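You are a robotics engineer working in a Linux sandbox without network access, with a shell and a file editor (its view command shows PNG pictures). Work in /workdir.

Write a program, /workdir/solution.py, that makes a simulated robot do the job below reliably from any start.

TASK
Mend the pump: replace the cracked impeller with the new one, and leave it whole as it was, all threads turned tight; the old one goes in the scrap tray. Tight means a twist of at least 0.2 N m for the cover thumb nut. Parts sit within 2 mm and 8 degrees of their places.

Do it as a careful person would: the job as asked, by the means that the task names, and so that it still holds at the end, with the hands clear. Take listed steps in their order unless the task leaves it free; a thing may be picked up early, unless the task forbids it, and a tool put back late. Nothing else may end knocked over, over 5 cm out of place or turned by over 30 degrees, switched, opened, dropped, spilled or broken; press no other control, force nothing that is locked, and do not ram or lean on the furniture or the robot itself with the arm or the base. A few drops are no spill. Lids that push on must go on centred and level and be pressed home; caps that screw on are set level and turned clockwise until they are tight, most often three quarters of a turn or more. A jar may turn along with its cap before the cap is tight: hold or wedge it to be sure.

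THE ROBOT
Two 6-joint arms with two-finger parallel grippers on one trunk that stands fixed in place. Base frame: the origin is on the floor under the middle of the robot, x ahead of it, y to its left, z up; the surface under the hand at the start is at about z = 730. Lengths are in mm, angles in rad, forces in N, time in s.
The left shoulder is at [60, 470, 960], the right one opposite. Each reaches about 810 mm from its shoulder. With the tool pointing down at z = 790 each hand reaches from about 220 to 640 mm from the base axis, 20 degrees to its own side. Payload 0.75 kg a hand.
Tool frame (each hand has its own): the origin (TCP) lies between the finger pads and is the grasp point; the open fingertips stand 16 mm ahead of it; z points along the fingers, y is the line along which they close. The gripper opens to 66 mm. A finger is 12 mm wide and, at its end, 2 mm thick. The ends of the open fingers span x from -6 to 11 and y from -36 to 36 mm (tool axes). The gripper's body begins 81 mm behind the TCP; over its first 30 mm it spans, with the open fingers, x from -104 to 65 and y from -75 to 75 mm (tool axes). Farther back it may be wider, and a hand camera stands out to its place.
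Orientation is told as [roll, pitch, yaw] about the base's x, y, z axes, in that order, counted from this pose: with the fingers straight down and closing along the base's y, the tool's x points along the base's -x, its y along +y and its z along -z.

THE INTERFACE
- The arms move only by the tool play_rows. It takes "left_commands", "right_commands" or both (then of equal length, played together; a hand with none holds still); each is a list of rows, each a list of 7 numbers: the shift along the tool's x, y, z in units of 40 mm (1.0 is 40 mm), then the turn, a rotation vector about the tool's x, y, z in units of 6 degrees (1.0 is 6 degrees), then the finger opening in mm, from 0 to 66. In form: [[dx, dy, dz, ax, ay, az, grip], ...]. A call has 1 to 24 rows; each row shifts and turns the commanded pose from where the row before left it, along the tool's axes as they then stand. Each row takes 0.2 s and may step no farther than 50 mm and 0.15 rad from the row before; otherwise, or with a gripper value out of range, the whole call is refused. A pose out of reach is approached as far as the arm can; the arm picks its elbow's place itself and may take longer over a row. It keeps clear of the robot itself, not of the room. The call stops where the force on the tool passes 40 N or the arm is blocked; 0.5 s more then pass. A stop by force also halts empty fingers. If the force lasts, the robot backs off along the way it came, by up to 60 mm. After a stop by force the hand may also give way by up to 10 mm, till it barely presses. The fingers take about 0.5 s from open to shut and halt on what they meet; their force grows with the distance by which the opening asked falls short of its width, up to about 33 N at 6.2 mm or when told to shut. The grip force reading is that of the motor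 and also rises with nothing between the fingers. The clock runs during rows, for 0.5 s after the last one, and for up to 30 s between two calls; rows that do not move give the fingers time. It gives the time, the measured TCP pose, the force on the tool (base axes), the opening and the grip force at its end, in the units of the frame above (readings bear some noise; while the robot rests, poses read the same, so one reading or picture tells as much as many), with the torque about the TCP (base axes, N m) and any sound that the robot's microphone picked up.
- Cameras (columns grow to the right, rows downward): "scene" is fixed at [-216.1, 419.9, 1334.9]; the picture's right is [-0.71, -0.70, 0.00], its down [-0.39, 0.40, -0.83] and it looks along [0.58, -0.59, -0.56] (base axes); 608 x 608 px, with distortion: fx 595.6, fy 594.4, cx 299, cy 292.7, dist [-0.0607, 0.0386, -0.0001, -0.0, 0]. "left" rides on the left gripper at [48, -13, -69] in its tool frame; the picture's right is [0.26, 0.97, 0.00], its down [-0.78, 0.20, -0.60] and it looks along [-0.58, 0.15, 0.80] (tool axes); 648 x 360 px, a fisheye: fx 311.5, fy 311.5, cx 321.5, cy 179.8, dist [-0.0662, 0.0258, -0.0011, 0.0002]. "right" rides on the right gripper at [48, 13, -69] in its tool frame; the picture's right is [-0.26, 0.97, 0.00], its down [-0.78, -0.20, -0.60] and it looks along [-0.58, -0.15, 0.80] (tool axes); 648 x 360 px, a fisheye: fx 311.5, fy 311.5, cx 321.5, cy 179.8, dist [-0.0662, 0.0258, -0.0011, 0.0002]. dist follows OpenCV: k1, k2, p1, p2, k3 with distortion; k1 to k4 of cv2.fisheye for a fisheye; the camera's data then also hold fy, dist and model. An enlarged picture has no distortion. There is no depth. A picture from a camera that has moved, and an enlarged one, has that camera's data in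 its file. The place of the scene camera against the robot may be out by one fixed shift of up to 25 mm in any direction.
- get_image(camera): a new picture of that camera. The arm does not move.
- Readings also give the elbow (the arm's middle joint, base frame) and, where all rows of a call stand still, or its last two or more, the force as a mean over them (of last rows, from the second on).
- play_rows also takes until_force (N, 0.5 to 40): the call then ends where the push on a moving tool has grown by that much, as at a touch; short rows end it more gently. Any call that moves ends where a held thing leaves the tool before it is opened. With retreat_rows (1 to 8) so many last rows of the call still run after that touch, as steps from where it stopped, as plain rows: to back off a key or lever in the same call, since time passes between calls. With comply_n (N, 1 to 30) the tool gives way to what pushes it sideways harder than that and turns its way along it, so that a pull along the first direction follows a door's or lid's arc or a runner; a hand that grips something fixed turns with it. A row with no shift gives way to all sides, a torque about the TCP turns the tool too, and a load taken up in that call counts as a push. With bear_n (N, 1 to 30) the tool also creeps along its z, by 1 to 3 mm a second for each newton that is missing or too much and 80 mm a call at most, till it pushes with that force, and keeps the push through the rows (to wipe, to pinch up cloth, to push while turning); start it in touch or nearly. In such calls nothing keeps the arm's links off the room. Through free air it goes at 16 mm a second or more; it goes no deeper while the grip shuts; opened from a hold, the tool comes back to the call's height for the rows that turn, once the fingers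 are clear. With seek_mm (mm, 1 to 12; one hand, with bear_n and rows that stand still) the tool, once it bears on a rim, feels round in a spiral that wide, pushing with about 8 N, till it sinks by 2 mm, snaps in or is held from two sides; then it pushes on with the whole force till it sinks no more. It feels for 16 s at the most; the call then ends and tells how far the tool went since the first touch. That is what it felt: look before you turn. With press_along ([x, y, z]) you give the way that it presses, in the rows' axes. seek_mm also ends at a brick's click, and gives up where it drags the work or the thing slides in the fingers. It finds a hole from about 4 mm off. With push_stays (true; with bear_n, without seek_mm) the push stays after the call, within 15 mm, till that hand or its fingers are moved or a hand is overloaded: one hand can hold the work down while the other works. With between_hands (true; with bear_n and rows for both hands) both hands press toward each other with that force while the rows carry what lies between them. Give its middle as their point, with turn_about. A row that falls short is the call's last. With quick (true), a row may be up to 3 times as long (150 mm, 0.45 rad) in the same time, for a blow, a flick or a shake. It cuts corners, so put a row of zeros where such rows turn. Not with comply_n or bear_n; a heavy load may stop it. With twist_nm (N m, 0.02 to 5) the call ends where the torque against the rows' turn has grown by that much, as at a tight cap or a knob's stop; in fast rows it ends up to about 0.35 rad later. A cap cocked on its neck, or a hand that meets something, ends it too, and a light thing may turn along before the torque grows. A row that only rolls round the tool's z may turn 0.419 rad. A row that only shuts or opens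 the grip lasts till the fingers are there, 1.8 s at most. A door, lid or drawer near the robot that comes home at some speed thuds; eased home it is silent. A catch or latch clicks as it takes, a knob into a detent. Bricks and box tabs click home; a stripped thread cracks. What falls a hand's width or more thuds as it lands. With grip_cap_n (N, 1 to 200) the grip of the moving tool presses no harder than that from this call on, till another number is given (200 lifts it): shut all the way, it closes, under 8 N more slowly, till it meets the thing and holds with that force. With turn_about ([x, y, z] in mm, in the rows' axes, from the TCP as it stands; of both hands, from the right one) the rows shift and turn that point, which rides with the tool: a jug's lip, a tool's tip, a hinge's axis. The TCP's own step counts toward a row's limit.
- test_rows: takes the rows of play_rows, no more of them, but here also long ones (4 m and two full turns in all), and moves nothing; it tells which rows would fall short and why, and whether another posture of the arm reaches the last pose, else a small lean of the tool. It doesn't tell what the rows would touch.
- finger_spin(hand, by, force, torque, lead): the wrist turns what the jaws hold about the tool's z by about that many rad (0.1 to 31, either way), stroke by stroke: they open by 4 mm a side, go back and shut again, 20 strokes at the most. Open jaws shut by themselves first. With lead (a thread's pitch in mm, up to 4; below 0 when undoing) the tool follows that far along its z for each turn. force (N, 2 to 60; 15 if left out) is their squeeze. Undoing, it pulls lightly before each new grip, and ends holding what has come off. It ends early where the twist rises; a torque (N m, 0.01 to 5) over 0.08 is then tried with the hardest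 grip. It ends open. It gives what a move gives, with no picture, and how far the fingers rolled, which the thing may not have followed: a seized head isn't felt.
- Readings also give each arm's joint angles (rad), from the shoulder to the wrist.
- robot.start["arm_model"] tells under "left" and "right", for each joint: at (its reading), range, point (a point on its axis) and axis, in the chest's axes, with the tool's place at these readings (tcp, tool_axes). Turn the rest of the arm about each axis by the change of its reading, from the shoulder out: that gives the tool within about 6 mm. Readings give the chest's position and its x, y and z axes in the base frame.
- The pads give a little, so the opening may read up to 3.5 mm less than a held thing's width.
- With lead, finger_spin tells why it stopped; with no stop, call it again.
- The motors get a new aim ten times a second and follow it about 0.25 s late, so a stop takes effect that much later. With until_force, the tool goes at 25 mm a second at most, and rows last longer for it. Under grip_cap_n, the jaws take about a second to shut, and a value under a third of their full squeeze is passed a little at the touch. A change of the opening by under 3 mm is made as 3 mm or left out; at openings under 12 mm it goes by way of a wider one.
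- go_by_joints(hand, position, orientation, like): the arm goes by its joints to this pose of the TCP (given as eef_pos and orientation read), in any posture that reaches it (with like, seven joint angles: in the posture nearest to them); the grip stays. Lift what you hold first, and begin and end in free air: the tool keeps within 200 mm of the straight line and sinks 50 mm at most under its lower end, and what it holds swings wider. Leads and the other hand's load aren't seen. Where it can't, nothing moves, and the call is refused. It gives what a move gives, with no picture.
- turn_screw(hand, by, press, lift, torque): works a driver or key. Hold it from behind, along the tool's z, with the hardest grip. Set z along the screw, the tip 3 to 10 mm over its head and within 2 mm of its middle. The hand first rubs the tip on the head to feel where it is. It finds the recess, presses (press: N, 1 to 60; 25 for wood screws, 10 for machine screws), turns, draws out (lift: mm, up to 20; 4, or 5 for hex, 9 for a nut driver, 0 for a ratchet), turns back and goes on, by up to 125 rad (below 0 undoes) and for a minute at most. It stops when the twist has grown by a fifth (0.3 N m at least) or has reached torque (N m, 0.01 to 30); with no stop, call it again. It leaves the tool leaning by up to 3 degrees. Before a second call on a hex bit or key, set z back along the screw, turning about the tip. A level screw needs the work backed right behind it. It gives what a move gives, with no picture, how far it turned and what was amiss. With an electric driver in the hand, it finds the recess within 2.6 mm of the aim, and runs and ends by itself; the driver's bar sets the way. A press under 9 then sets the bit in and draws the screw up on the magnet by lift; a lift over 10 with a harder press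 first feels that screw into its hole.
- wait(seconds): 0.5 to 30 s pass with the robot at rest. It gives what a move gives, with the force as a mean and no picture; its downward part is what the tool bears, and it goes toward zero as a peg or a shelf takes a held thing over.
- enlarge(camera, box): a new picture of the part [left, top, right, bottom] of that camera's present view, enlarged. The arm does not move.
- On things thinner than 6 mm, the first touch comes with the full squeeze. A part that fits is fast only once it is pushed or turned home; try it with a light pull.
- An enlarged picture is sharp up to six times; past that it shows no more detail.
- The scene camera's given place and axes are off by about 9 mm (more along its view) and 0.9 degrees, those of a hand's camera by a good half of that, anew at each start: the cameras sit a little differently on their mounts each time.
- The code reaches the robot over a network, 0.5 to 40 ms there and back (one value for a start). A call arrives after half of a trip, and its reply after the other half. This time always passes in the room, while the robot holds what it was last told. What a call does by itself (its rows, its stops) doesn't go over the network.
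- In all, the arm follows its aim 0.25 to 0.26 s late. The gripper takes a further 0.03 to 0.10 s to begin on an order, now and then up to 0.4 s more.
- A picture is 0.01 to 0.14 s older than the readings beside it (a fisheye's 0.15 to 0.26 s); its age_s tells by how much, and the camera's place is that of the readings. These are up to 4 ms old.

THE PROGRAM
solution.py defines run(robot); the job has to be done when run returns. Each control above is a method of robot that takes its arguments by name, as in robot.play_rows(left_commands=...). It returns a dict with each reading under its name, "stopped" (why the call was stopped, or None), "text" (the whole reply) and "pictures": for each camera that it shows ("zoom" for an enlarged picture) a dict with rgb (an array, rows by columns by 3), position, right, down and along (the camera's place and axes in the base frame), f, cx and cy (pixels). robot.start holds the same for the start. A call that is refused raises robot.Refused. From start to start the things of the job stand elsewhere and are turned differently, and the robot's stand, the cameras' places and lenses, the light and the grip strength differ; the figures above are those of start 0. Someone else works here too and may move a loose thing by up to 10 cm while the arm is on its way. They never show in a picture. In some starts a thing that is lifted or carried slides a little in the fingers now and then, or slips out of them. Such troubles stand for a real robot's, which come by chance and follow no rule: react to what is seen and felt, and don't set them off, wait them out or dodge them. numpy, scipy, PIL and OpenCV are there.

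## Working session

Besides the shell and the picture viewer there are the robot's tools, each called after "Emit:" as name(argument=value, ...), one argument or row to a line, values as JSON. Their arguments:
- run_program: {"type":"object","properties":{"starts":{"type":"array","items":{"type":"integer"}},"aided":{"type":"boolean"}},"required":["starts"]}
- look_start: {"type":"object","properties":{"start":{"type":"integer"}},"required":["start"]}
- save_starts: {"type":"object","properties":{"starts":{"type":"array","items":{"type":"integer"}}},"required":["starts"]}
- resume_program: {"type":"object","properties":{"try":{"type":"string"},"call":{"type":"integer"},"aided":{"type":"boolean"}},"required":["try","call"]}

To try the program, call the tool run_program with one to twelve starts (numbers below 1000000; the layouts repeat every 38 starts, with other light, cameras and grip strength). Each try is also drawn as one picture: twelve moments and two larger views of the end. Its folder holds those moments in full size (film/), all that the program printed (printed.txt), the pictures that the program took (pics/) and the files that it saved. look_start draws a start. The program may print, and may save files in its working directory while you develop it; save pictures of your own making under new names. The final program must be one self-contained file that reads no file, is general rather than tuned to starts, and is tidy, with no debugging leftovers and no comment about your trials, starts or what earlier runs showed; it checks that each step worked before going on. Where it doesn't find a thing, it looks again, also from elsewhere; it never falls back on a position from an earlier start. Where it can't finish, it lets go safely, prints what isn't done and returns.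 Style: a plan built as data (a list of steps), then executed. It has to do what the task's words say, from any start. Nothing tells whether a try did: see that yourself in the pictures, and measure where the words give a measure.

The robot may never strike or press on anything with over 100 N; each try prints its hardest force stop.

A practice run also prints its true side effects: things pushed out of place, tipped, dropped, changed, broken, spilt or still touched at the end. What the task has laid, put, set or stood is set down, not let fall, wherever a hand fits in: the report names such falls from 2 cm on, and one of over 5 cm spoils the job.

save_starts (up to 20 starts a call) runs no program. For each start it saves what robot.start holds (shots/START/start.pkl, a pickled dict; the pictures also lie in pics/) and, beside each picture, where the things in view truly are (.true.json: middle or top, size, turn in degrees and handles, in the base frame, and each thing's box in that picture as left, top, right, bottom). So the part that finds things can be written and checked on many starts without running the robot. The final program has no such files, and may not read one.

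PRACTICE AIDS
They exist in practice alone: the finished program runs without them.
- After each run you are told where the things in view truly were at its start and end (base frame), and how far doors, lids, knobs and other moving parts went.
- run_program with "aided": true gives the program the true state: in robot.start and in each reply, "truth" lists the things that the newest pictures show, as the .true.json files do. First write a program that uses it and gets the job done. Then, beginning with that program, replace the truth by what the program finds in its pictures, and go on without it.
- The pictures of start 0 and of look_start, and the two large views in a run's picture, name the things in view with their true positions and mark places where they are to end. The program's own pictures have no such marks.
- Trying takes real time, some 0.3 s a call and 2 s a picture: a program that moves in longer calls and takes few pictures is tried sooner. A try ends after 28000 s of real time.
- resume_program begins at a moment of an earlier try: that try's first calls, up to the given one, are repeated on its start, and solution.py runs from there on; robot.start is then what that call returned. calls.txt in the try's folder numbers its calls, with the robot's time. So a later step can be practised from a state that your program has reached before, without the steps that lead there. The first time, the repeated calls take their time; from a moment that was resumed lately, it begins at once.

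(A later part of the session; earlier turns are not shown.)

```bash
cd /workdir; cat src/d_models.py src/e_arm.py
```

```text
# ---------------------------------------------------------------- the parts

BENCH = 730.0
STUD_Y = 54.0
SHAFT_Z = 52.0
FLANGE_Z = 80.0
TRAY_FLOOR = 4.0
LOZENGE = hull(circle(38, sides=64), circle(11, (0, STUD_Y)), circle(11, (0, -STUD_Y)))
PAD_MIDDLE = (3.0, 0, 11)       # where the fingers hold a thing, in the tool frame
ON_AXIS = (0.4, 0, 11)          # where they hold one that is to be spun
YAWS = np.radians(np.arange(0, 360, 15))
LEANS = (0.0, 0.12, 0.24, 0.36, -0.12, -0.24)
STEEP_LEANS = (0.0, 0.3, 0.55, 0.66)


def spot(colour, radius, height, at=(0, 0), **options):
    """A flat disc, such as a hole seen from above."""
    return Solid(colour, circle(radius, at, 48 if radius > 10 else 16), height - 0.01, height, **options)


def make_pump():
    bore = (30, SHAFT_Z - 0.5)
    solids = [Solid(BLUE, oblong(55.7, 71, 2.5), 0, 3.3),
              Solid(BLUE, circle(24), 3, 45, sure=0),
              Solid(BRASS, circle(37.9, sides=48), 45, 72, sure=0.5, bore=bore),
              Solid(BRASS, LOZENGE, 70.4, FLANGE_Z, bore=bore),
              spot(SHADE, 34.8, FLANGE_Z + 0.02, bore=bore), spot(BRASS, 33.3, FLANGE_Z + 0.04, bore=bore)]
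    for side in (-1, 1):
        port = frame((0, 0, 60.5), turn([0, side * np.pi / 2, 0]))
        solids += [Solid(BRASS, circle(9.1, sides=16), 30, 65.3, pose=port, sure=0.3),
                   Solid(STEEL, circle(3, (0, side * STUD_Y), 12), FLANGE_Z, 95, sure=0.5, step=0.7),
                   Solid(STEEL, circle(8.5, (side * 41.4, 56.5), 20), 3, 7.7),
                   Solid(STEEL, circle(8.5, (side * 41.4, -56.5), 20), 3, 7.7)]
    return solids


def make_cover():
    return [Solid(BRASS, LOZENGE, 0, 5), Solid(BRASS, circle(15), 5, 20.5),
            *[spot(MIRROR, 3.7, 5.02, (0, side * STUD_Y), step=0.7) for side in (-1, 1)]]


def make_nut():
    return [Solid(MIRROR, circle(13), 4.7, 14, step=1), Solid(STEEL, circle(8.6, sides=24), 0, 4.7, sure=0.5, step=1),
            *[spot(SHADE, 3.2, height, sure=0.5, step=0.5) for height in (-0.02, 14.02)]]


def make_impeller(colour):
    solids = [Solid(colour, circle(11.5), 0, 27.5), Solid(BRASS, circle(9), 27.5, 42.7, sure=0.6, step=1),
              Solid(BRASS, circle(9), 42.7, 44, circle(7.6), step=1)]
    blade = np.array([[10, -2.7], [26, -1.6], [26, 1.6], [10, 2.7]])
    for k in range(6):
        pose = upright((0, 0, 0), (k + 0.5) * np.pi / 3)
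        solids += [Solid(colour, outline, 0, 27.5, pose=pose) for outline in (blade, circle(2.5, (26.5, 0), 10))]
    return solids


def make_tray():
    return [Solid(RED, oblong(57.5, 47.5, 6), 0, 22, oblong(60, 50, 6), bore=(46, TRAY_FLOOR))]


def make_fingers(opening):
    fingers = []
    for side in (-1, 1):
        def section(back, front, inner, outer):
            low, high = np.sort(side * (opening / 2 + np.array([inner, outer])))
            return np.array([[back, low], [front, low], [front, high], [back, high]])

        knuckle = section(-11.9, 15, 2.8, 14.6)
        tip = Solid(DARK, knuckle, -15, 16, section(-1.25, 8.75, 0, 1.5), step=0.7)
        tip.samples[tip.samples[:, 2] < -10, 12] = 0
        fingers += [tip, Solid(DARK, section(-20, 22, 4, 32), -50, -15, knuckle, sure=0, step=50),
                    Solid(DARK, section(-22, 26, 8, 44), -81, -50, section(-20, 22, 4, 32), sure=0, step=50)]
    return fingers


@dataclass(eq=False)
class Seat:
    place: tuple            # of the part's foot, in the pump's frame
    entry: float            # how far above that the part first meets its guide
    rest: float             # how far above that it comes to rest, before any screwing
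    period: float           # the turn after which the part fits the same


@dataclass(eq=False)
class Attitude:
    tilt: float             # of a thing that lies in this way
    waist: float            # how far up its axis the fingers then take it
    marks: list             # rings that give it away: colour, height, inner and outer radius, least and most share


@dataclass(eq=False)
class Box:
    half_x: float
    half_y: float
    radius: float           # of its upright edges
    height: float
    at: tuple = (0, 0, 0)


@dataclass(eq=False)
class Thing:
    name: str
    solids: list
    bulk: list              # boxes that it fills
    attitudes: list         # upright first
    period: float           # the turn after which it looks the same, or 0 if it is round
    width: float = 0.0      # of what the fingers take it by
    grip_force: float = 200.0
    soft: bool = False
    seat: Seat = None       # where it belongs in the pump
    seated: bool = False
    handled: bool = False
    lost: bool = True       # whether pose is only where to begin looking
    pose: np.ndarray = None
    undone: float = 0.0     # how far a nut is turned back from tight
    misses: tuple = ()      # places where it seemed to be, but a closer look didn't show it

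    def __str__(self):
        return self.name

    @property
    def points(self):
        points = np.vstack([solid.samples[:, :3] for solid in self.solids])
        return points[::len(points) // 60]

    @property
    def attitude(self):
        return min(self.attitudes, key=lambda attitude: abs(attitude.tilt - tilt_of(self.pose)))

    @property
    def fallen(self):
        return self.attitude.tilt > 0

    def lying(self, attitude, extra=0.0):
        """Its pose when it touches a level in an attitude, or tilted further, with its waist over the origin."""
        pose = tipped(attitude.tilt + extra) @ frame(-UP * attitude.waist)
        return raised(pose, -min(carry(pose, solid.samples[:, :3])[:, 2].min() for solid in self.solids))

    def settled(self, level):
        """The pose into which it falls from its present one."""
        attitude = self.attitude
        yaw = np.arctan2(self.pose[1, 2], self.pose[0, 2]) if 0 < attitude.tilt < np.pi else yaw_of(self.pose)
        return upright((*carry(self.pose, UP * attitude.waist)[:2], level), yaw) @ self.lying(attitude)

    def hold(self, yaw, lean, attitude, pad=PAD_MIDDLE):
        """Its pose in the frame of a tool that takes it; a leaning tool is raised by the dip of its fingertips."""
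        tool = pointing_down(UP * (0 if attitude.tilt else 7 * np.sin(abs(lean))), yaw, lean)
        return frame(pad) @ inv(tool) @ tipped(attitude.tilt) @ frame(-UP * attitude.waist)

    def holds(self, attitude):
        """The ways of taking it. A fallen thing is taken from the side of its top, to be turned upright."""
        if not attitude.tilt:
            return np.array([self.hold(yaw, lean, attitude) for lean in LEANS for yaw in YAWS])
        yaws = YAWS[::2] if attitude.tilt == np.pi else [0.0]
        return np.array([self.hold(yaw + back * np.pi, lean if back else -lean, attitude)
                         for lean in STEEP_LEANS for yaw in yaws for back in (0, 1)])


def impeller(name, colour, grip_force):
    attitudes = [Attitude(0, 35, [(BRASS, 44, 0, 6, 0.6, 1), (colour, 20, 13, 28, 0.35, 1),
                                  (colour, 14, 42, 50, 0, 0.25), (BRASS, 44, 20, 36, 0, 0.15)]),
                 Attitude(np.pi / 2, 37, [(BRASS, 30, 0, 6, 0.6, 1), (colour, 30, 12, 36, 0.15, 1),
                                          (BRASS, 30, 20, 36, 0, 0.15)]),
                 Attitude(2.39, 39, [(colour, 25, 16, 40, 0.2, 1), (colour, 25, 64, 72, 0, 0.1)])]
    return Thing(name, make_impeller(colour), [Box(29, 29, 29, 28), Box(9, 9, 9, 44)], attitudes, np.pi / 3, 18,
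                 grip_force=grip_force, soft=True, seat=Seat((0, 0, SHAFT_Z), 28, 0, np.pi / 3))


def thumb_nut(name, side):
    ring = [(SHADE, 14, 0, 2, 0.6, 1), (SHADE, 14, 6, 10, 0, 0.15), (STEEL, 14, 6, 10, 0.4, 1)]
    knurl = [(BUSY, 20, 0, 8, 0.7, 1), (STEEL, 20, 0, 6, 0.6, 1)]
    attitudes = [Attitude(0, 6.8, ring), Attitude(np.pi / 2, 9.35, knurl), Attitude(np.pi, 5.3, ring)]
    return Thing(name, make_nut(), [Box(13, 13, 13, 14)], attitudes, 0, 26,
                 seat=Seat((0, side * STUD_Y, FLANGE_Z + 5), 11, 6, np.pi / 6))


def pump_cover():
    marks = [(BRASS, 5, 0, 34, 0.85, 1), (BRASS, 5, 72, 84, 0, 0.1)]
    bulk = [Box(38, 38, 38, 5), Box(22, 65, 22, 5), Box(15, 15, 15, 21)]
    return Thing("cover", make_cover(), bulk, [Attitude(0, 12.3, marks)], np.pi, 30,
                 seat=Seat((0, 0, FLANGE_Z), 16, 0, 2 * np.pi))


def pump_body():
    marks = [(BRASS, 83, 0, 34, 0.85, 1), (BLUE, 3, 0, 60, 0.15, 1), (BRASS, 70, 80, 96, 0, 0.05)]
    bulk = [Box(56, 71, 3, 3.3), Box(66, 10, 1, 70), Box(38, 38, 38, FLANGE_Z), Box(22, 67, 22, FLANGE_Z),
            *[Box(3, 3, 3, 95, (0, y, 0)) for y in (-STUD_Y, STUD_Y)],
            *[Box(8.5, 8.5, 8.5, 8, (x, y, 0)) for x in (-41.4, 41.4) for y in (-56.5, 56.5)]]
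    return Thing("pump", make_pump(), bulk, [Attitude(0, FLANGE_Z, marks)], np.pi)


def scrap_tray():
    marks = [(RED, 10, 0, 42, 0.7, 1), (RED, 12, 88, 100, 0, 0.05)]
    bulk = [Box(60, 50, 6, TRAY_FLOOR), *[Box(2, 50, 1, 22, (x, 0, 0)) for x in (-58, 58)],
            *[Box(60, 2, 1, 22, (0, y, 0)) for y in (-48, 48)]]
    return Thing("scrap tray", make_tray(), bulk, [Attitude(0, 0, marks)], np.pi)


def on_pump(pose):
    return pose[2, 3] > BENCH + 45


def gap(points, pose, bulk):
    """The least distance from points (along their last axis but one) to the boxes of a bulk."""
    points, gaps = carry(inv(pose), points), []
    for box in bulk:
        x, y, z = np.moveaxis(points - box.at, -1, 0)
        dx, dy = np.abs(x) - box.half_x + box.radius, np.abs(y) - box.half_y + box.radius
        aside = np.hypot(np.maximum(dx, 0), np.maximum(dy, 0)) + np.minimum(np.maximum(dx, dy), 0) - box.radius
        gaps.append(np.maximum(aside, z - box.height).min(-1))
    return np.min(gaps, 0)


def hand_points(opening):
    """Points that outline a hand in its tool frame, all but the very ends of the fingers."""
    z = np.linspace(12, -81, 11)
    back, front, out = (np.interp(-z, [-16, 15, 45, 81], values)
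                        for values in ([-1, -12, -20, -30], [9, 15, 22, 30], [1.5, 15, 33, 44]))
    half = [np.c_[x, opening / 2 + out * share, z] for x in (back, front) for share in (1, 0.3)]
    half.append([(30, 75, -81), (-30, 75, -81), (45, 30, -56), (72, 30, -60), (72, 0, -60), (-65, 25, -95),
                 (-104, 25, -95), (-60, 25, -150), (55, 25, -110), (50, 25, -150)])
    return np.vstack([*half, np.vstack(half) * (1, -1, 1)])
# ---------------------------------------------------------------- the arms

MOVING_JOINTS = [0, 1, 3, 4, 5, 6]
SHOULDER = 1
LAGS = np.array([[-4, -35, -5, -3, -4, -3], [4, 10, 11, 3, 3, 3]]) / 1000   # by joint, turning either way
STRAIGHT, FULL_STRETCH = 605.5, 594.0   # from shoulder to wrist
FULL_ROLL = 2.8
NEGLIGIBLE = np.array([0.6, 1.5, 1.5, 1.5, 1.5, 3]) / 1000


class Trouble(Exception):
    """A step didn't work."""


class Moved(Trouble):
    """A thing has turned up in another place."""


class Arm:
    """One arm: its kinematics, what its camera has shown of their errors, and its moves."""

    def __init__(self, robot, name):
        self.robot, self.name = robot, name
        model, chest = robot.start["arm_model"][name], np.array(robot.start["chest position"])
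        self.rest = np.array(model["at"])[MOVING_JOINTS]
        self.pivots = np.array(model["point"])[MOVING_JOINTS] + chest
        self.axes = unit(np.array(model["axis"])[MOVING_JOINTS])
        self.tool = frame(model["tcp"] + chest, Rotation.from_matrix(np.transpose(model["tool_axes"])).as_matrix())
        self.lags, self.grip, self.held, self.hold = LAGS.copy(), 66.0, None, None
        self.note(robot.start)
        self.command = self.seen_from = self.reading
        self.mount = inv(self.reading) @ Picture(robot.start["pictures"][name]).pose
        self.errors = np.zeros(18)
        self.doubt = np.diag(np.r_[np.radians([0.4, 0.7, 0.7, 2, 2, 3]), spread(7, 0.4), spread(0.5, 0.3)] ** 2)

    def note(self, reply):
        self.reply = reply
        axes = Rotation.from_euler("xyz", reply[self.name + "_orientation"]).as_matrix() @ FINGERS_DOWN
        self.reading = frame(reply[self.name + "_eef_pos"], axes)
        self.joints = self.solve(self.reading, np.array(reply[self.name + "_joint angles"])[MOVING_JOINTS])
        self.opening = reply[self.name + "_opening"]
        self.push = reply[self.name + "_ft_force"][2]
        self.twist = reply[self.name + "_moment"][2]
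        self.pinch = reply[self.name + "_finger_force"]
        return reply

    def forward(self, joints):
        """The tool's pose at these joint angles, and its Jacobian."""
        pose, axes, pivots = np.eye(4), [], []
        for axis, pivot, turned in zip(self.axes, self.pivots, turn(self.axes * (joints - self.rest)[:, None])):
            axes.append(pose[:3, :3] @ axis)
            pivots.append(carry(pose, pivot))
            pose = pose @ frame(pivot - turned @ pivot, turned)
        pose = pose @ self.tool
        return pose, np.c_[np.cross(axes, pose[:3, 3] - pivots), axes].T

    def solve(self, goal, joints):
        for _ in range(40):
            pose, jacobian = self.forward(joints)
            step = np.linalg.solve(jacobian, np.r_[goal[:3, 3] - pose[:3, 3], turn_of(goal @ inv(pose))])
            joints = joints + step * min(1, 0.3 / (np.abs(step).max() + 1e-12))
            joints[2] = max(joints[2], 0.2)
            if np.abs(step).max() < 1e-6:
                break
        return joints

    def true_pose(self, joints, errors=None):
        """Where the tool really is: errors are joint offsets, a shift of the base, and a local rest."""
        errors = self.errors if errors is None else errors
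        return nudge(errors[6:12]) @ self.forward(joints + errors[:6])[0] @ nudge(errors[12:])

    def true_joints(self, goal, near=None):
        if near is None:
            hand = np.sign(self.axes[0, 2])
            near = np.array([hand * self.azimuth(wrist_of(goal)), 0.5, 1.2, 0, 1.4, -hand * self.wrist(goal)[1]])
        offsets = self.errors[:6]
        return self.solve(inv(self.base) @ goal @ inv(nudge(self.errors[12:])), near + offsets) - offsets

    @property
    def base(self):
        return nudge(self.errors[6:12])

    @property
    def pose(self):
        return self.true_pose(self.joints)

    @property
    def camera(self):
        return self.pose @ self.mount

    @property
    def lag(self):
        """How far each joint's command lies beyond the joint."""
        return self.solve(self.command, self.joints) - self.joints

    @property
    def shoulder(self):
        return carry(self.base, self.pivots[SHOULDER])

    def azimuth(self, place):
        away = place - self.shoulder
        return np.arctan2(away[..., 1], away[..., 0])

    def stretch(self, tool):
        """How far the wrist has to be from the shoulder."""
        return np.linalg.norm(wrist_of(tool) - self.shoulder, axis=-1)

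    def wrist(self, tool):
        """How far the wrist has to bend, and to roll the hand from looking straight away from the shoulder."""
        away, stretch = wrist_of(tool) - self.shoulder, self.stretch(tool)
        slope = (np.arcsin(away[..., 2] / stretch) - np.arccos(np.minimum(stretch / STRAIGHT, 1)))[..., None]
        forearm = np.cos(slope) * unit(away * (1, 1, 0)) + np.sin(slope) * UP
        x, y, z = np.moveaxis(np.sum(forearm[..., None] * tool[..., :3, :3], -2), -1, 0)
        return np.arccos(np.clip(z, -1, 1)), np.arctan2(-y, -x)

    def reaches(self, tool):
        bend, roll = self.wrist(tool)
        return (self.stretch(tool) < FULL_STRETCH - 2) & (abs(roll) < FULL_ROLL + 0.01) & (abs(bend - 1.2) < 0.85)

    def eased(self, tool):
        """The pose, drawn in toward the shoulder as far as the arm needs."""
        away = wrist_of(tool) - self.shoulder
        excess = np.hypot(*away[:2]) - np.sqrt((FULL_STRETCH - 4) ** 2 - away[2] ** 2)
        return frame(-max(excess, 0) * unit(away * (1, 1, 0))) @ tool

    # ---- seeing

    def look(self):
        """A picture, once the arm has come to rest. The local part of its errors fades with travel."""
        self.note(self.robot.wait(seconds=0.5))
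        gone = six_of(inv(self.seen_from) @ self.reading)
        kept = np.exp(-(np.linalg.norm(gone[:3]) + 100 * np.linalg.norm(gone[3:]) + 10) / 150)
        fade = np.r_[np.ones(12), np.full(6, kept)]
        self.seen_from, self.errors = self.reading, self.errors * fade
        fresh = np.r_[np.zeros(12), spread(0.7, 0.25) ** 2] * (1 - fade ** 2)
        self.doubt = self.doubt * np.outer(fade, fade) + np.diag(fresh)
        return Picture(self.robot.get_image(camera=self.name)["pictures"][self.name])

    def fingers(self):
        """The fingers as a body in the camera's frame."""
        return make_fingers(self.opening), inv(self.mount)

    def load(self):
        """The held thing as a body in the camera's frame; a soft one is squashed along the closing line."""
        share = min((self.opening + 0.5 + self.pinch / 28) / self.held.width, 1) if self.held.soft else 1
        squash = inv(self.hold) @ np.diag([1, share, 1, 1]) @ self.hold
        return placed(self.held.solids, squash), inv(self.mount) @ self.hold

    def find_mount(self, picture):
        """Place the camera on the hand by the fingers in its picture."""
        solids, guess = self.fingers()
        shifts = [(x, y, z) for x, y in ((0, 0), (-5, -5), (-5, 5), (5, -5), (5, 5)) for z in (-14, 0, 14)]
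        fits = [Fit(picture, solids, guess, spread(6, 0.4), (), inv(guess), (30, 20, 10, 5, 3, 2), frame(shift) @ guess)
                for shift in shifts]
        fit = max(fits, key=lambda fit: fit.support)
        say('mount', self.name, fit.support, inv(fit.pose)[:3, 3])  #D
        if fit.support > 0.68:
            self.mount = inv(fit.pose)
        return fit.support > 0.68

    def sight(self, picture, solids, pose, others, play=np.zeros(6), start=None):
        """Fit a body that has this much play (base axes) about a pose; also give the errors that would follow."""
        guess, axes = inv(self.camera) @ pose, np.kron(np.eye(2), pose[:3, :3])
        slopes = np.stack([six_of(inv(self.true_pose(self.joints, self.errors + step) @ self.mount @ guess) @ pose)
                           for step in np.eye(18) * 1e-4], 1) / 1e-4
        doubt = slopes @ self.doubt @ slopes.T + axes.T @ np.diag(play ** 2) @ axes
        fits = [Fit(picture, solids, guess, doubt, others)] if start is None else []
        if not fits or (fits[0].support < 0.75 and np.trace(doubt[:3, :3]) > 4 ** 2):
            start = slid(picture, solids, guess, others, 50)[1] if fits else start
            fits.append(Fit(picture, solids, guess, doubt, others, start=start, reaches=(14, 10, 8, 5, 3, 2)))
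        fit = max(fits, key=lambda fit: fit.merit)
        gain = self.doubt @ slopes.T @ np.linalg.inv(doubt)
        fit.errors = self.errors + gain @ six_of(inv(guess) @ fit.pose)
        fit.error_doubt = self.doubt - gain @ (doubt - fit.doubt) @ gain.T
        fit.place = self.true_pose(self.joints, fit.errors) @ self.mount @ fit.pose
        return fit

    def learn(self, fit):
        """Correct the arm's errors by a sighting, and tell where the body is."""
        self.errors, self.doubt = fit.errors, fit.error_doubt
        return fit.place

    # ---- moving

    def play(self, poses, grips=None, **options):
        """Command these poses, a row each."""
        grips = grips or [self.grip] * len(poses)
        for k in range(0, len(poses), 24):
            path = [self.command, *poses[k:k + 24]]
            rows = [[*np.round(six_of(inv(a) @ b) / spread(40, 6), 6).tolist(), float(grip)]
                    for a, b, grip in zip(path, path[1:], grips[k:])]
            reply = self.note(self.robot.play_rows(**{self.name + "_commands": rows}, **options))
            self.command, self.grip = path[-1], rows[-1][6]
            if reply["stopped"] or "out of reach" in reply["text"]:
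                say('STOP', reply["stopped"] or reply["text"][-420:-150])  #D
                self.command = self.reading
                raise Trouble(reply["stopped"] or "a pose is out of reach")

    def line(self, start, end, stride=40):
        """Poses on a straight way between two sets of joint angles."""
        a, b = self.forward(start)[0], self.forward(end)[0]
        count = int(max(np.linalg.norm(b[:3, 3] - a[:3, 3]) / stride, np.linalg.norm(turn_of(inv(a) @ b)) / 0.14)) + 1
        while True:
            poses = [frame(a[:3, 3] + (b[:3, 3] - a[:3, 3]) * k, self.forward(start + (end - start) * k)[0][:3, :3])
                     for k in np.linspace(0, 1, count + 1)]
            if all(np.linalg.norm(turn_of(inv(p) @ q)) < 0.145 for p, q in zip(poses, poses[1:])):
                return poses[1:]
            count += 1

    def shift(self, change, stride=40, eager=1.0, free=True):
        """Change the joints by so much along a straight line, first taking up their friction."""
        before, lag, ways = self.joints, self.lag, (change > 0).astype(int)
        short = self.lags[ways, range(6)] - lag
        taut = before + lag + eager * short * (short * change > 0 if eager < 1 else change != 0)
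        poses = self.line(before + lag, taut) + self.line(taut, taut + change, stride)
        self.play(poses + poses[-1:])
        if free:
            surprise = (self.lag - self.lags[ways, range(6)]) * ((self.joints - before) * np.sign(change) > 0.004)
            self.lags += 0.45 * np.clip(surprise, -0.02, 0.02)
            self.lags[ways, range(6)] += 0.2 * np.clip(surprise, -0.02, 0.02)
            self.lags = np.clip(self.lags, LAGS - 0.06, LAGS + 0.06)

    def step(self, goal, stride=40, free=True):
        """Go straight to a pose; slowly, with a load that has slid toward the fingertips."""
        if self.stretch(goal) > FULL_STRETCH + 7:
            raise Trouble("a pose is out of reach")
        change = self.true_joints(goal) - self.joints
        change[np.abs(change) < NEGLIGIBLE] = 0
        self.shift(change, min(stride, 12) if self.loose else stride, free=free)

    def miss(self, goal, point):
        """How far a point of the tool, and the tool's turn, are from the goal's."""
        return np.r_[carry(goal, point) - carry(self.pose, point), turn_of(goal @ inv(self.pose))]

    def settle(self, goal, within, point=(0, 0, 12), short=0.0):
        """Trim the pose, by the joints that follow best, till it is within these bounds of the goal.

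        With short, it stays so far above the goal, on the arc along which the shoulder alone would sink it.
        """
        for count in range(7):
            miss, jacobian = self.miss(goal, point), self.forward(self.joints)[1]
            jacobian[:3] += np.cross(jacobian[3:].T, self.pose[:3, :3] @ point).T
            if short:
                arc = jacobian[:, SHOULDER] / jacobian[2, SHOULDER] * (1, 1, 0, 1, 1, 1)
                miss = miss - arc * miss[2] + np.r_[UP * short, 0, 0, 0]
                jacobian = jacobian - np.outer(arc, jacobian[2])
            if np.all(np.abs(miss) < within) or count == 6 or self.push > 18:
                say('   settled', count, miss[:3], np.degrees(miss[3:]))  #D
                return
            for joints in ([0, 2, 3, 4, 5], [0, 1, 2, 3, 4, 5]):
                change, part = np.zeros(6), jacobian[:, joints] / within[:, None]
                change[joints] = np.linalg.solve(part.T @ part + 200 * np.eye(len(joints)), part.T @ (miss / within))
                if np.all(np.abs(miss - jacobian @ change) < 0.6 * within):
                    break
            self.shift(np.where(np.abs(change) < NEGLIGIBLE / 2, 0, 0.8 * change), eager=0.6)

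    def sink(self, depth):
        """Go down by the shoulder alone; friction keeps the other joints as they were trimmed."""
        self.shift(-depth / self.forward(self.joints)[1][2, SHOULDER] * np.eye(6)[SHOULDER], stride=2, free=False)

    def squeeze(self, opening, **options):
        """Take the tension out of the joints, then move the fingers."""
        poses = self.line(self.joints + self.lag, self.joints + self.lags.mean(0))
        self.play(poses + poses[-1:], [self.grip] * len(poses) + [opening], **options)

    @property
    def empty(self):
        return self.opening < 4

    @property
    def loose(self):
        return bool(self.held) and carry(self.hold, UP * self.held.attitude.waist)[2] > PAD_MIDDLE[2] + 5

    def spin(self, angle):
        """Turn a hand that points down about its own axis."""
        count = int(abs(angle) / 0.41) + 1
        self.play([self.command @ upright((0, 0, 0), -angle * (k + 1) / count) for k in range(count)])

    def swing(self, angle, point):
        """Turn a leaning hand's closing line about a point of the tool, with the shoulder and elbow at rest."""
        start, joints, lag, poses = self.pose, self.joints, self.lag, []
        light = np.eye(6)[[0, 3, 4, 5]]

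        def fault(change, way):
            pose = self.true_pose(joints + change @ light)
            return np.r_[carry(pose - start, point)[:2], 100 * (pose[:3, 1] - way)]

        for share in np.linspace(0, 1, int(abs(angle) / 0.11) + 2)[1:]:
            change = least_squares(fault, np.zeros(4), args=[turn(UP * angle * share) @ start[:3, 1]]).x @ light
            joints, lag = joints + change, np.where(light.sum(0), np.clip(lag + 3 * change, *self.lags), lag)
            poses.append(self.forward(joints + lag)[0])
        self.play(poses)
```

```bash
cd /workdir; cat src/f_scene.py
```

```text
# ---------------------------------------------------------------- what is where

TRAVEL_Z = 846.0
PLATFORM = upright((-320, 0, BENCH)), [Box(500, 900, 1, 105)]
LEAFLET = [Box(100, 400, 1, 250, (300, 0, 0))]     # kept free behind the pump, in its frame
WORK_PLACE = np.array([400.0, 20.0, BENCH])
WORK_AREA = np.array([(195, -380), (650, 420)])
NEAR_PUMP = np.array([(-320, -320), (150, 280)])    # where a dropped part is looked for
PERCH = spread((5, 5, 8), (10, 10, 0))    # the play of a thing that doesn't lie flat


class Scene:
    """The things of the job, where they are thought to be, and the ways of finding that out."""

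    def __init__(self, robot):
        self.robot = robot
        self.arms = [Arm(robot, "left"), Arm(robot, "right")]
        self.pump, self.cover, self.tray = pump_body(), pump_cover(), scrap_tray()
        self.old, self.new = impeller("cracked impeller", DARK, 200), impeller("new impeller", BLUE, 4)
        self.nuts = [thumb_nut("left thumb nut", 1), thumb_nut("right thumb nut", -1)]
        self.things = [self.pump, self.cover, self.tray, self.old, self.new, *self.nuts]
        for thing in self.things:
            thing.pose = upright(WORK_PLACE)
        for part in [self.old, self.cover, *self.nuts]:
            part.seated, part.pose = True, self.seat_of(part)

    def seat_of(self, part, yaw=0.0):
        return self.pump.pose @ upright(part.seat.place, yaw)

    def holder(self, thing):
        return next((arm for arm in self.arms if arm.held is thing), None)

    def standing(self):
        """The things that are known to stand somewhere."""
        return [thing for thing in self.things if not (thing.lost or self.holder(thing))]

    def members(self, thing):
        """A thing and the parts that sit in it."""
        return [thing] + [part for part in self.things if part.seated and thing is self.pump]

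    def solids(self, thing):
        solids = list(thing.solids)
        for part in self.members(thing)[1:]:
            if not (self.cover.seated and part in (self.old, self.new)):
                solids += placed(part.solids, inv(thing.pose) @ part.pose)
        return solids

    def put_at(self, thing, pose):
        change = pose @ inv(thing.pose)
        for member in self.members(thing):
            member.pose, member.lost = change @ member.pose, False

    def seat(self, part, pose):
        """Note that a part sits in the pump. A nut stands 1 mm higher for each turn that it lacks."""
        local = inv(self.seat_of(part)) @ pose
        part.seated, part.lost = True, False
        part.pose = self.seat_of(part, yaw_of(local) if part.period < np.pi else np.pi * (local[0, 0] < 0))
        self.wind(part, np.clip(local[2, 3], 0, part.seat.rest) * 2 * np.pi)

    def wind(self, part, undone):
        part.undone = undone
        part.pose = upright(self.seat_of(part)[:3, 3] + UP * np.clip(undone / (2 * np.pi), 0, part.seat.rest),
                            yaw_of(part.pose))

    def in_seat(self, part, pose):
        x, y, z = (inv(self.seat_of(part)) @ pose)[:3, 3]
        return np.hypot(x, y) < 3.5 and -2.5 < z < part.seat.rest + 2.5 and tilt_of(pose) < 0.1

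    def lose(self, thing, why):
        """Give up a thing's place, so that it is looked for anew."""
        thing.handled |= thing.seated
        thing.lost, thing.seated, thing.misses = True, False, (*thing.misses, thing.pose[:3, 3])
        raise Trouble(f"the {thing} {why}")

    def backdrop(self, arm, thing):
        """What else the arm's camera has before it."""
        rest = [other for other in self.standing() if other not in self.members(thing)]
        load = [arm.load()] if arm.held not in (None, thing) else []
        return [arm.fingers(), *load, *[(other.solids, inv(arm.camera) @ other.pose) for other in rest]]

    # ---- moving about

    def aloft(self, arm, tool):
        """The pose, raised till the hand and its load pass over everything."""
        points = hand_points(arm.grip)
        if arm.held:
            points = np.vstack([points, carry(arm.hold, arm.held.points)])
        return arm.eased(raised(tool, max(TRAVEL_Z - carry(tool, points)[:, 2].min(), 0)))

    def rise(self, arm):
        goal = self.aloft(arm, arm.pose)
        if goal[2, 3] > arm.pose[2, 3] + 3:
            arm.step(goal, stride=20)

    def rest(self, arm):
        goal = pointing_down((280, np.sign(arm.shoulder[1]) * 380, 1050), 0)
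        if np.linalg.norm(goal[:3, 3] - arm.pose[:3, 3]) > 60:
            self.rise(arm)
            arm.step(goal)

    def travel(self, arm, goal):
        """Go over everything to a pose, with the other arm out of the way."""
        self.rest(self.arms[arm is self.arms[0]])
        if np.linalg.norm(arm.miss(goal, (0, 0, 0)) * (1, 1, 0, 60, 60, 60)) > 10:
            self.rise(arm)
            above = self.aloft(arm, goal)
            if above[2, 3] > goal[2, 3] + 3:
                arm.step(above)
        arm.step(goal, stride=20 if goal[2, 3] < arm.pose[2, 3] - 3 and arm.pose[2, 3] < 920 else 40)

    def view(self, arm, point, height, swing=0.0):
        """Bring the camera so high over a point, looking at it past the open fingers or beside the load."""
        yaw = arm.azimuth(point) + swing
        if arm.held:
            tools = [pointing_down(point, yaw) @ frame((0.3 * height - 48, side * 0.55 * height, 69 - height))
                     for side in (-1, 1)]
        else:
            arm.grip, tools = 66.0, [pointing_down(point, yaw) @ frame((0.3 * height - 48, 0, 69 - height))]
        self.travel(arm, self.aloft(arm, min(tools, key=arm.stretch)))

    # ---- seeing

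    def look(self, arm):
        """Take a picture; check by it how the load is held and, if the pump shows, where the arm is."""
        picture = arm.look()
        if arm.held:
            self.check_hold(arm, picture)
        if not self.pump.lost:
            fit = arm.sight(picture, self.solids(self.pump), self.pump.pose, self.backdrop(arm, self.pump))
            picture.has_pump = fit.sure
            report(self, arm, picture, fit, 'pump', picture.has_pump)  #D
            if picture.has_pump:
                arm.learn(fit)
        return picture

    def check_hold(self, arm, picture):
        """Find how the held thing sits between the fingers; it may have slid and tipped."""
        thing = arm.held
        if arm.empty:
            raise Trouble(f"the {thing} has slipped out of the fingers")
        (solids, guess), about = arm.load(), inv(arm.hold) @ frame(PAD_MIDDLE)
        others = self.backdrop(arm, thing)
        fit = Fit(picture, solids, guess, spread((2, 0.4, 2), (1, 3, 3)), others, about, (12, 8, 5, 3, 2))
        if fit.support < 0.72:
            starts = [slid(picture, solids, guess @ about @ nudge([0, 0, z, 0, tilt, 0]) @ inv(about), others, 10)
                      for z in (-8, -4, 0, 4, 8, 12) for tilt in (-0.3, -0.1, 0.1, 0.3)]
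            for _, start in sorted(starts, key=lambda start: start[0])[-4:]:
                other = Fit(picture, solids, guess, spread((4, 0.6, 8), (4, 12, 8)), others, about, start=start)
                if other.support > fit.support + 0.06:
                    fit = other
        report_hold(self, arm, picture, fit)  #D
        if fit.good:
            arm.hold = arm.mount @ fit.pose

    def guesses(self, arm, picture, thing, area):
        """Groups of poses that a thing may have. What has been handled may have fallen over, or onto the pump."""
        depth = depth_of(picture, self.backdrop(arm, thing))

        def turns(place, period):
            yaws = wrap(np.arange(0, period + 0.01, 0.26), period or 1)
            return [upright(place, yaw_of(thing.pose) + yaw) for yaw in yaws]

        grounds = [(BENCH, area, 4)]
        if thing.handled:
            near = np.clip(area, *(self.pump.pose[:2, 3] + NEAR_PUMP))
            top = BENCH + FLANGE_Z + 5 * self.cover.seated
            grounds = [(BENCH, near, 4), (top, around(self.pump.pose[:, 3], 66), 2)]
            for height in np.linspace(0, thing.seat.entry, 3):
                yield turns(self.seat_of(thing)[:3, 3] + UP * height, thing.period)
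        for attitude in thing.attitudes if thing.handled else thing.attitudes[:1]:
            period = 2 * np.pi if 0 < attitude.tilt < np.pi else thing.period
            for level, area, count in grounds:
                marks = [mark for mark in attitude.marks if level == BENCH or mark[4] > 0]
                for place in islice(likely_places(picture, arm.camera, depth, marks, area, level), count):
                    if level == BENCH or gap(place[None] - UP * 10, self.pump.pose, self.pump.bulk) < 0:
                        yield turns(place, period) @ thing.lying(attitude)

    def match(self, arm, picture, thing, pose, play, start=None):
        """Fit a loose thing as lying flat, or as perched on something if that fits clearly better."""
        solids, others = self.solids(thing), self.backdrop(arm, thing)
        fit = arm.sight(picture, solids, pose, others, play, start)
        if not thing.handled or (fit.support > 0.75 and not on_pump(pose)):
            return fit
        start = inv(arm.camera) @ pose if start is None else start
        fits = [arm.sight(picture, solids, raised(pose, lift), others, np.hypot(play, PERCH),
                          frame(-lift * unit(start[:3, 3])) @ start) for lift in (0, 18)]
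        least = fit.support + (0 if on_pump(pose) else 0.1)
        fits = [other for other in fits if other.good and other.support > least and not self.sunk(thing, other.place)]
        return max(fits, key=lambda other: other.merit, default=fit)

    def sunk(self, thing, pose):
        """Whether a thing in this pose would be inside the bench, its seat or another thing."""
        ground = self.seat_of(thing)[2, 3] if on_pump(pose) else BENCH
        return carry(pose, thing.points)[:, 2].min() < ground - 2.5

    def sightings(self, arm, picture, thing, area=WORK_AREA, leads=()):
        """The fits of a thing in an area, or near poses that it has seemed to have; the best first."""
        solids, others, fits = self.solids(thing), self.backdrop(arm, thing), []
        twins = [other.pose for other in self.standing() if {other, thing} == set(self.nuts)]
        for poses in (*leads, *self.guesses(arm, picture, thing, area)):
            starts = [slid(picture, solids, inv(arm.camera) @ pose, others, 12) for pose in poses]
            best = np.argmax([score for score, _ in starts])
            fit = self.match(arm, picture, thing, poses[best], spread((15, 15, 0.3), (0.2, 0.2, 15)), starts[best][1])
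            report(self, arm, picture, fit, f'spot {thing} {poses[best][:3, 3].round()}', fit.sure)  #D
            if fit.good and colours_agree(picture, solids, fit.pose, others):
                fits += [fit] if all(np.hypot(*(fit.place - twin)[:2, 3]) > 20 for twin in twins) else []
        return sorted(fits, key=lambda fit: -fit.merit * (1 if tilt_of(fit.place) < 0.6 else 0.8))

    def accept(self, arm, thing, fit):
        self.put_at(thing, arm.learn(fit))
        if thing.handled and self.in_seat(thing, thing.pose):
            self.seat(thing, thing.pose)

    def spot(self, arm, picture, thing, area=WORK_AREA, least=0.0, leads=()):
        """Note where a thing is if the picture shows that for sure."""
        fits = [fit for fit in self.sightings(arm, picture, thing, area, leads) if fit.sure and fit.support > least]
        if fits:
            self.accept(arm, thing, fits[0])
        return bool(fits)

    def resight(self, arm, thing):
        """Take a new look at a thing that is expected under the hand."""
        picture = self.look(arm)
        if thing.seated:
            if not picture.has_pump:
                self.lose(thing, "doesn't show in the pump")
            return
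        fit = self.match(arm, picture, thing, thing.pose, spread((3, 3, 0.3), (0.2, 0.2, 5)))
        report(self, arm, picture, fit, f'resight {thing}', fit.sure)  #D
        if fit.support < 0.7 or not fit.sure:
            nearby = around(thing.pose[:, 3], 150)
            others = [other for other in self.sightings(arm, picture, thing, nearby) if other.sure]
            if others and (others[0].support > fit.support + 0.1 or not fit.good):
                fit = others[0]
        if not (fit.good or (thing.handled and fit.support > 0.35 and fit.seen > 100)):
            self.lose(thing, "is not where it was")
        self.accept(arm, thing, fit)

    def has_left(self, arm, picture, thing):
        """Whether what little shows of a thing says that it isn't in its place any more."""
        play = spread((2, 2, 0.3), (0.2, 0.2, 2))
        fit = arm.sight(picture, thing.solids, thing.pose, self.backdrop(arm, thing), play)
        report(self, arm, picture, fit, f'still {thing}', fit.support > 0.45)  #D
        return fit.seen > 20 and fit.support < 0.45

    def nearest(self, point, free=False):
        busy = [arm for arm in self.arms if arm.held and not free]
        return min(busy or self.arms, key=lambda arm: np.linalg.norm(point - arm.shoulder))

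    def find(self, thing):
        """Look for a lost thing where it was last, round about that, and then over the whole bench."""
        if not thing.lost:
            return
        last = np.r_[thing.pose[:2, 3], BENCH]
        views = [(last, 250, swing) for swing in (0, 1.4, -1.4)] if np.any(last != WORK_PLACE) else []
        wide = [WORK_PLACE + (x, y, 0) for x in (-110, 70) for y in (140, -140)]
        wide.sort(key=lambda point: np.linalg.norm(point - last))
        views += [(point, height, swing) for height, swing in ((350, 0.5), (240, -1.2)) for point in wide]
        for point, height, swing in views:
            arm, picture = self.inspect(point, height, swing)
            for fit in self.sightings(arm, picture, thing)[:3]:
                place = fit.place[:3, 3]
                if sum(np.linalg.norm(place - miss) < 20 for miss in thing.misses) < 2:
                    closer = self.inspect(carry(fit.place, UP * thing.attitudes[0].waist), 170, swing / 2)
                    if self.spot(*closer, thing, around(place, 50), 0.68 * thing.handled, [[fit.place]]):
                        return
                    thing.misses += (place,)
        thing.misses = ()
        raise Trouble(f"the {thing} can't be found")

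    def inspect(self, point, height, swing=0.0, arm=None):
        """A picture of a point from so high over it, but short of the leaflet, with the arm that took it."""
        arm, point = arm or self.nearest(point), np.minimum(point, (self.pump.pose[0, 3] + 70, np.inf, np.inf))
        self.view(arm, point, height, swing * np.sign(arm.shoulder[1]))
        return arm, self.look(arm)

    def calibrate(self, arm):
        """Learn an arm's errors from views of the pump."""
        sightings = 0
        for height, swing in ((170, 0.0), (140, 1.0), (150, -1.0), (220, 0.5)):
            _, picture = self.inspect(carry(self.pump.pose, UP * FLANGE_Z), height, swing, arm)
            for thing in (self.new, self.tray):
                if thing.lost:
                    self.spot(arm, picture, thing, least=0.75)
            sightings += picture.has_pump
            if sightings == 2:
                return
        raise Trouble("the pump can't be made out")

    def survey(self):
        for arm in self.arms:
            picture = Picture(self.robot.start["pictures"][arm.name])
            if not arm.find_mount(picture):
                self.rest(arm)
                picture = arm.look()
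                if not arm.find_mount(picture):
                    raise Trouble(f"the {arm.name} camera can't make out its fingers")
            if self.pump.lost:
                self.spot(arm, picture, self.pump)
        self.find(self.pump)
        self.pump.lost = True
        arm, picture = self.inspect(carry(self.pump.pose, UP * FLANGE_Z), 190)
        if not self.spot(arm, picture, self.pump, around(self.pump.pose[:, 3], 100)):
            raise Trouble("the pump can't be made out")
        yaw = wrap(yaw_of(self.pump.pose), np.pi)
        self.put_at(self.pump, upright((*self.pump.pose[:2, 3], BENCH), yaw if abs(yaw) > 0.2 else 0.0))
        for arm in sorted(self.arms, key=lambda other: other is not arm):
            self.calibrate(arm)
        self.find(self.new)
        self.find(self.tray)
```

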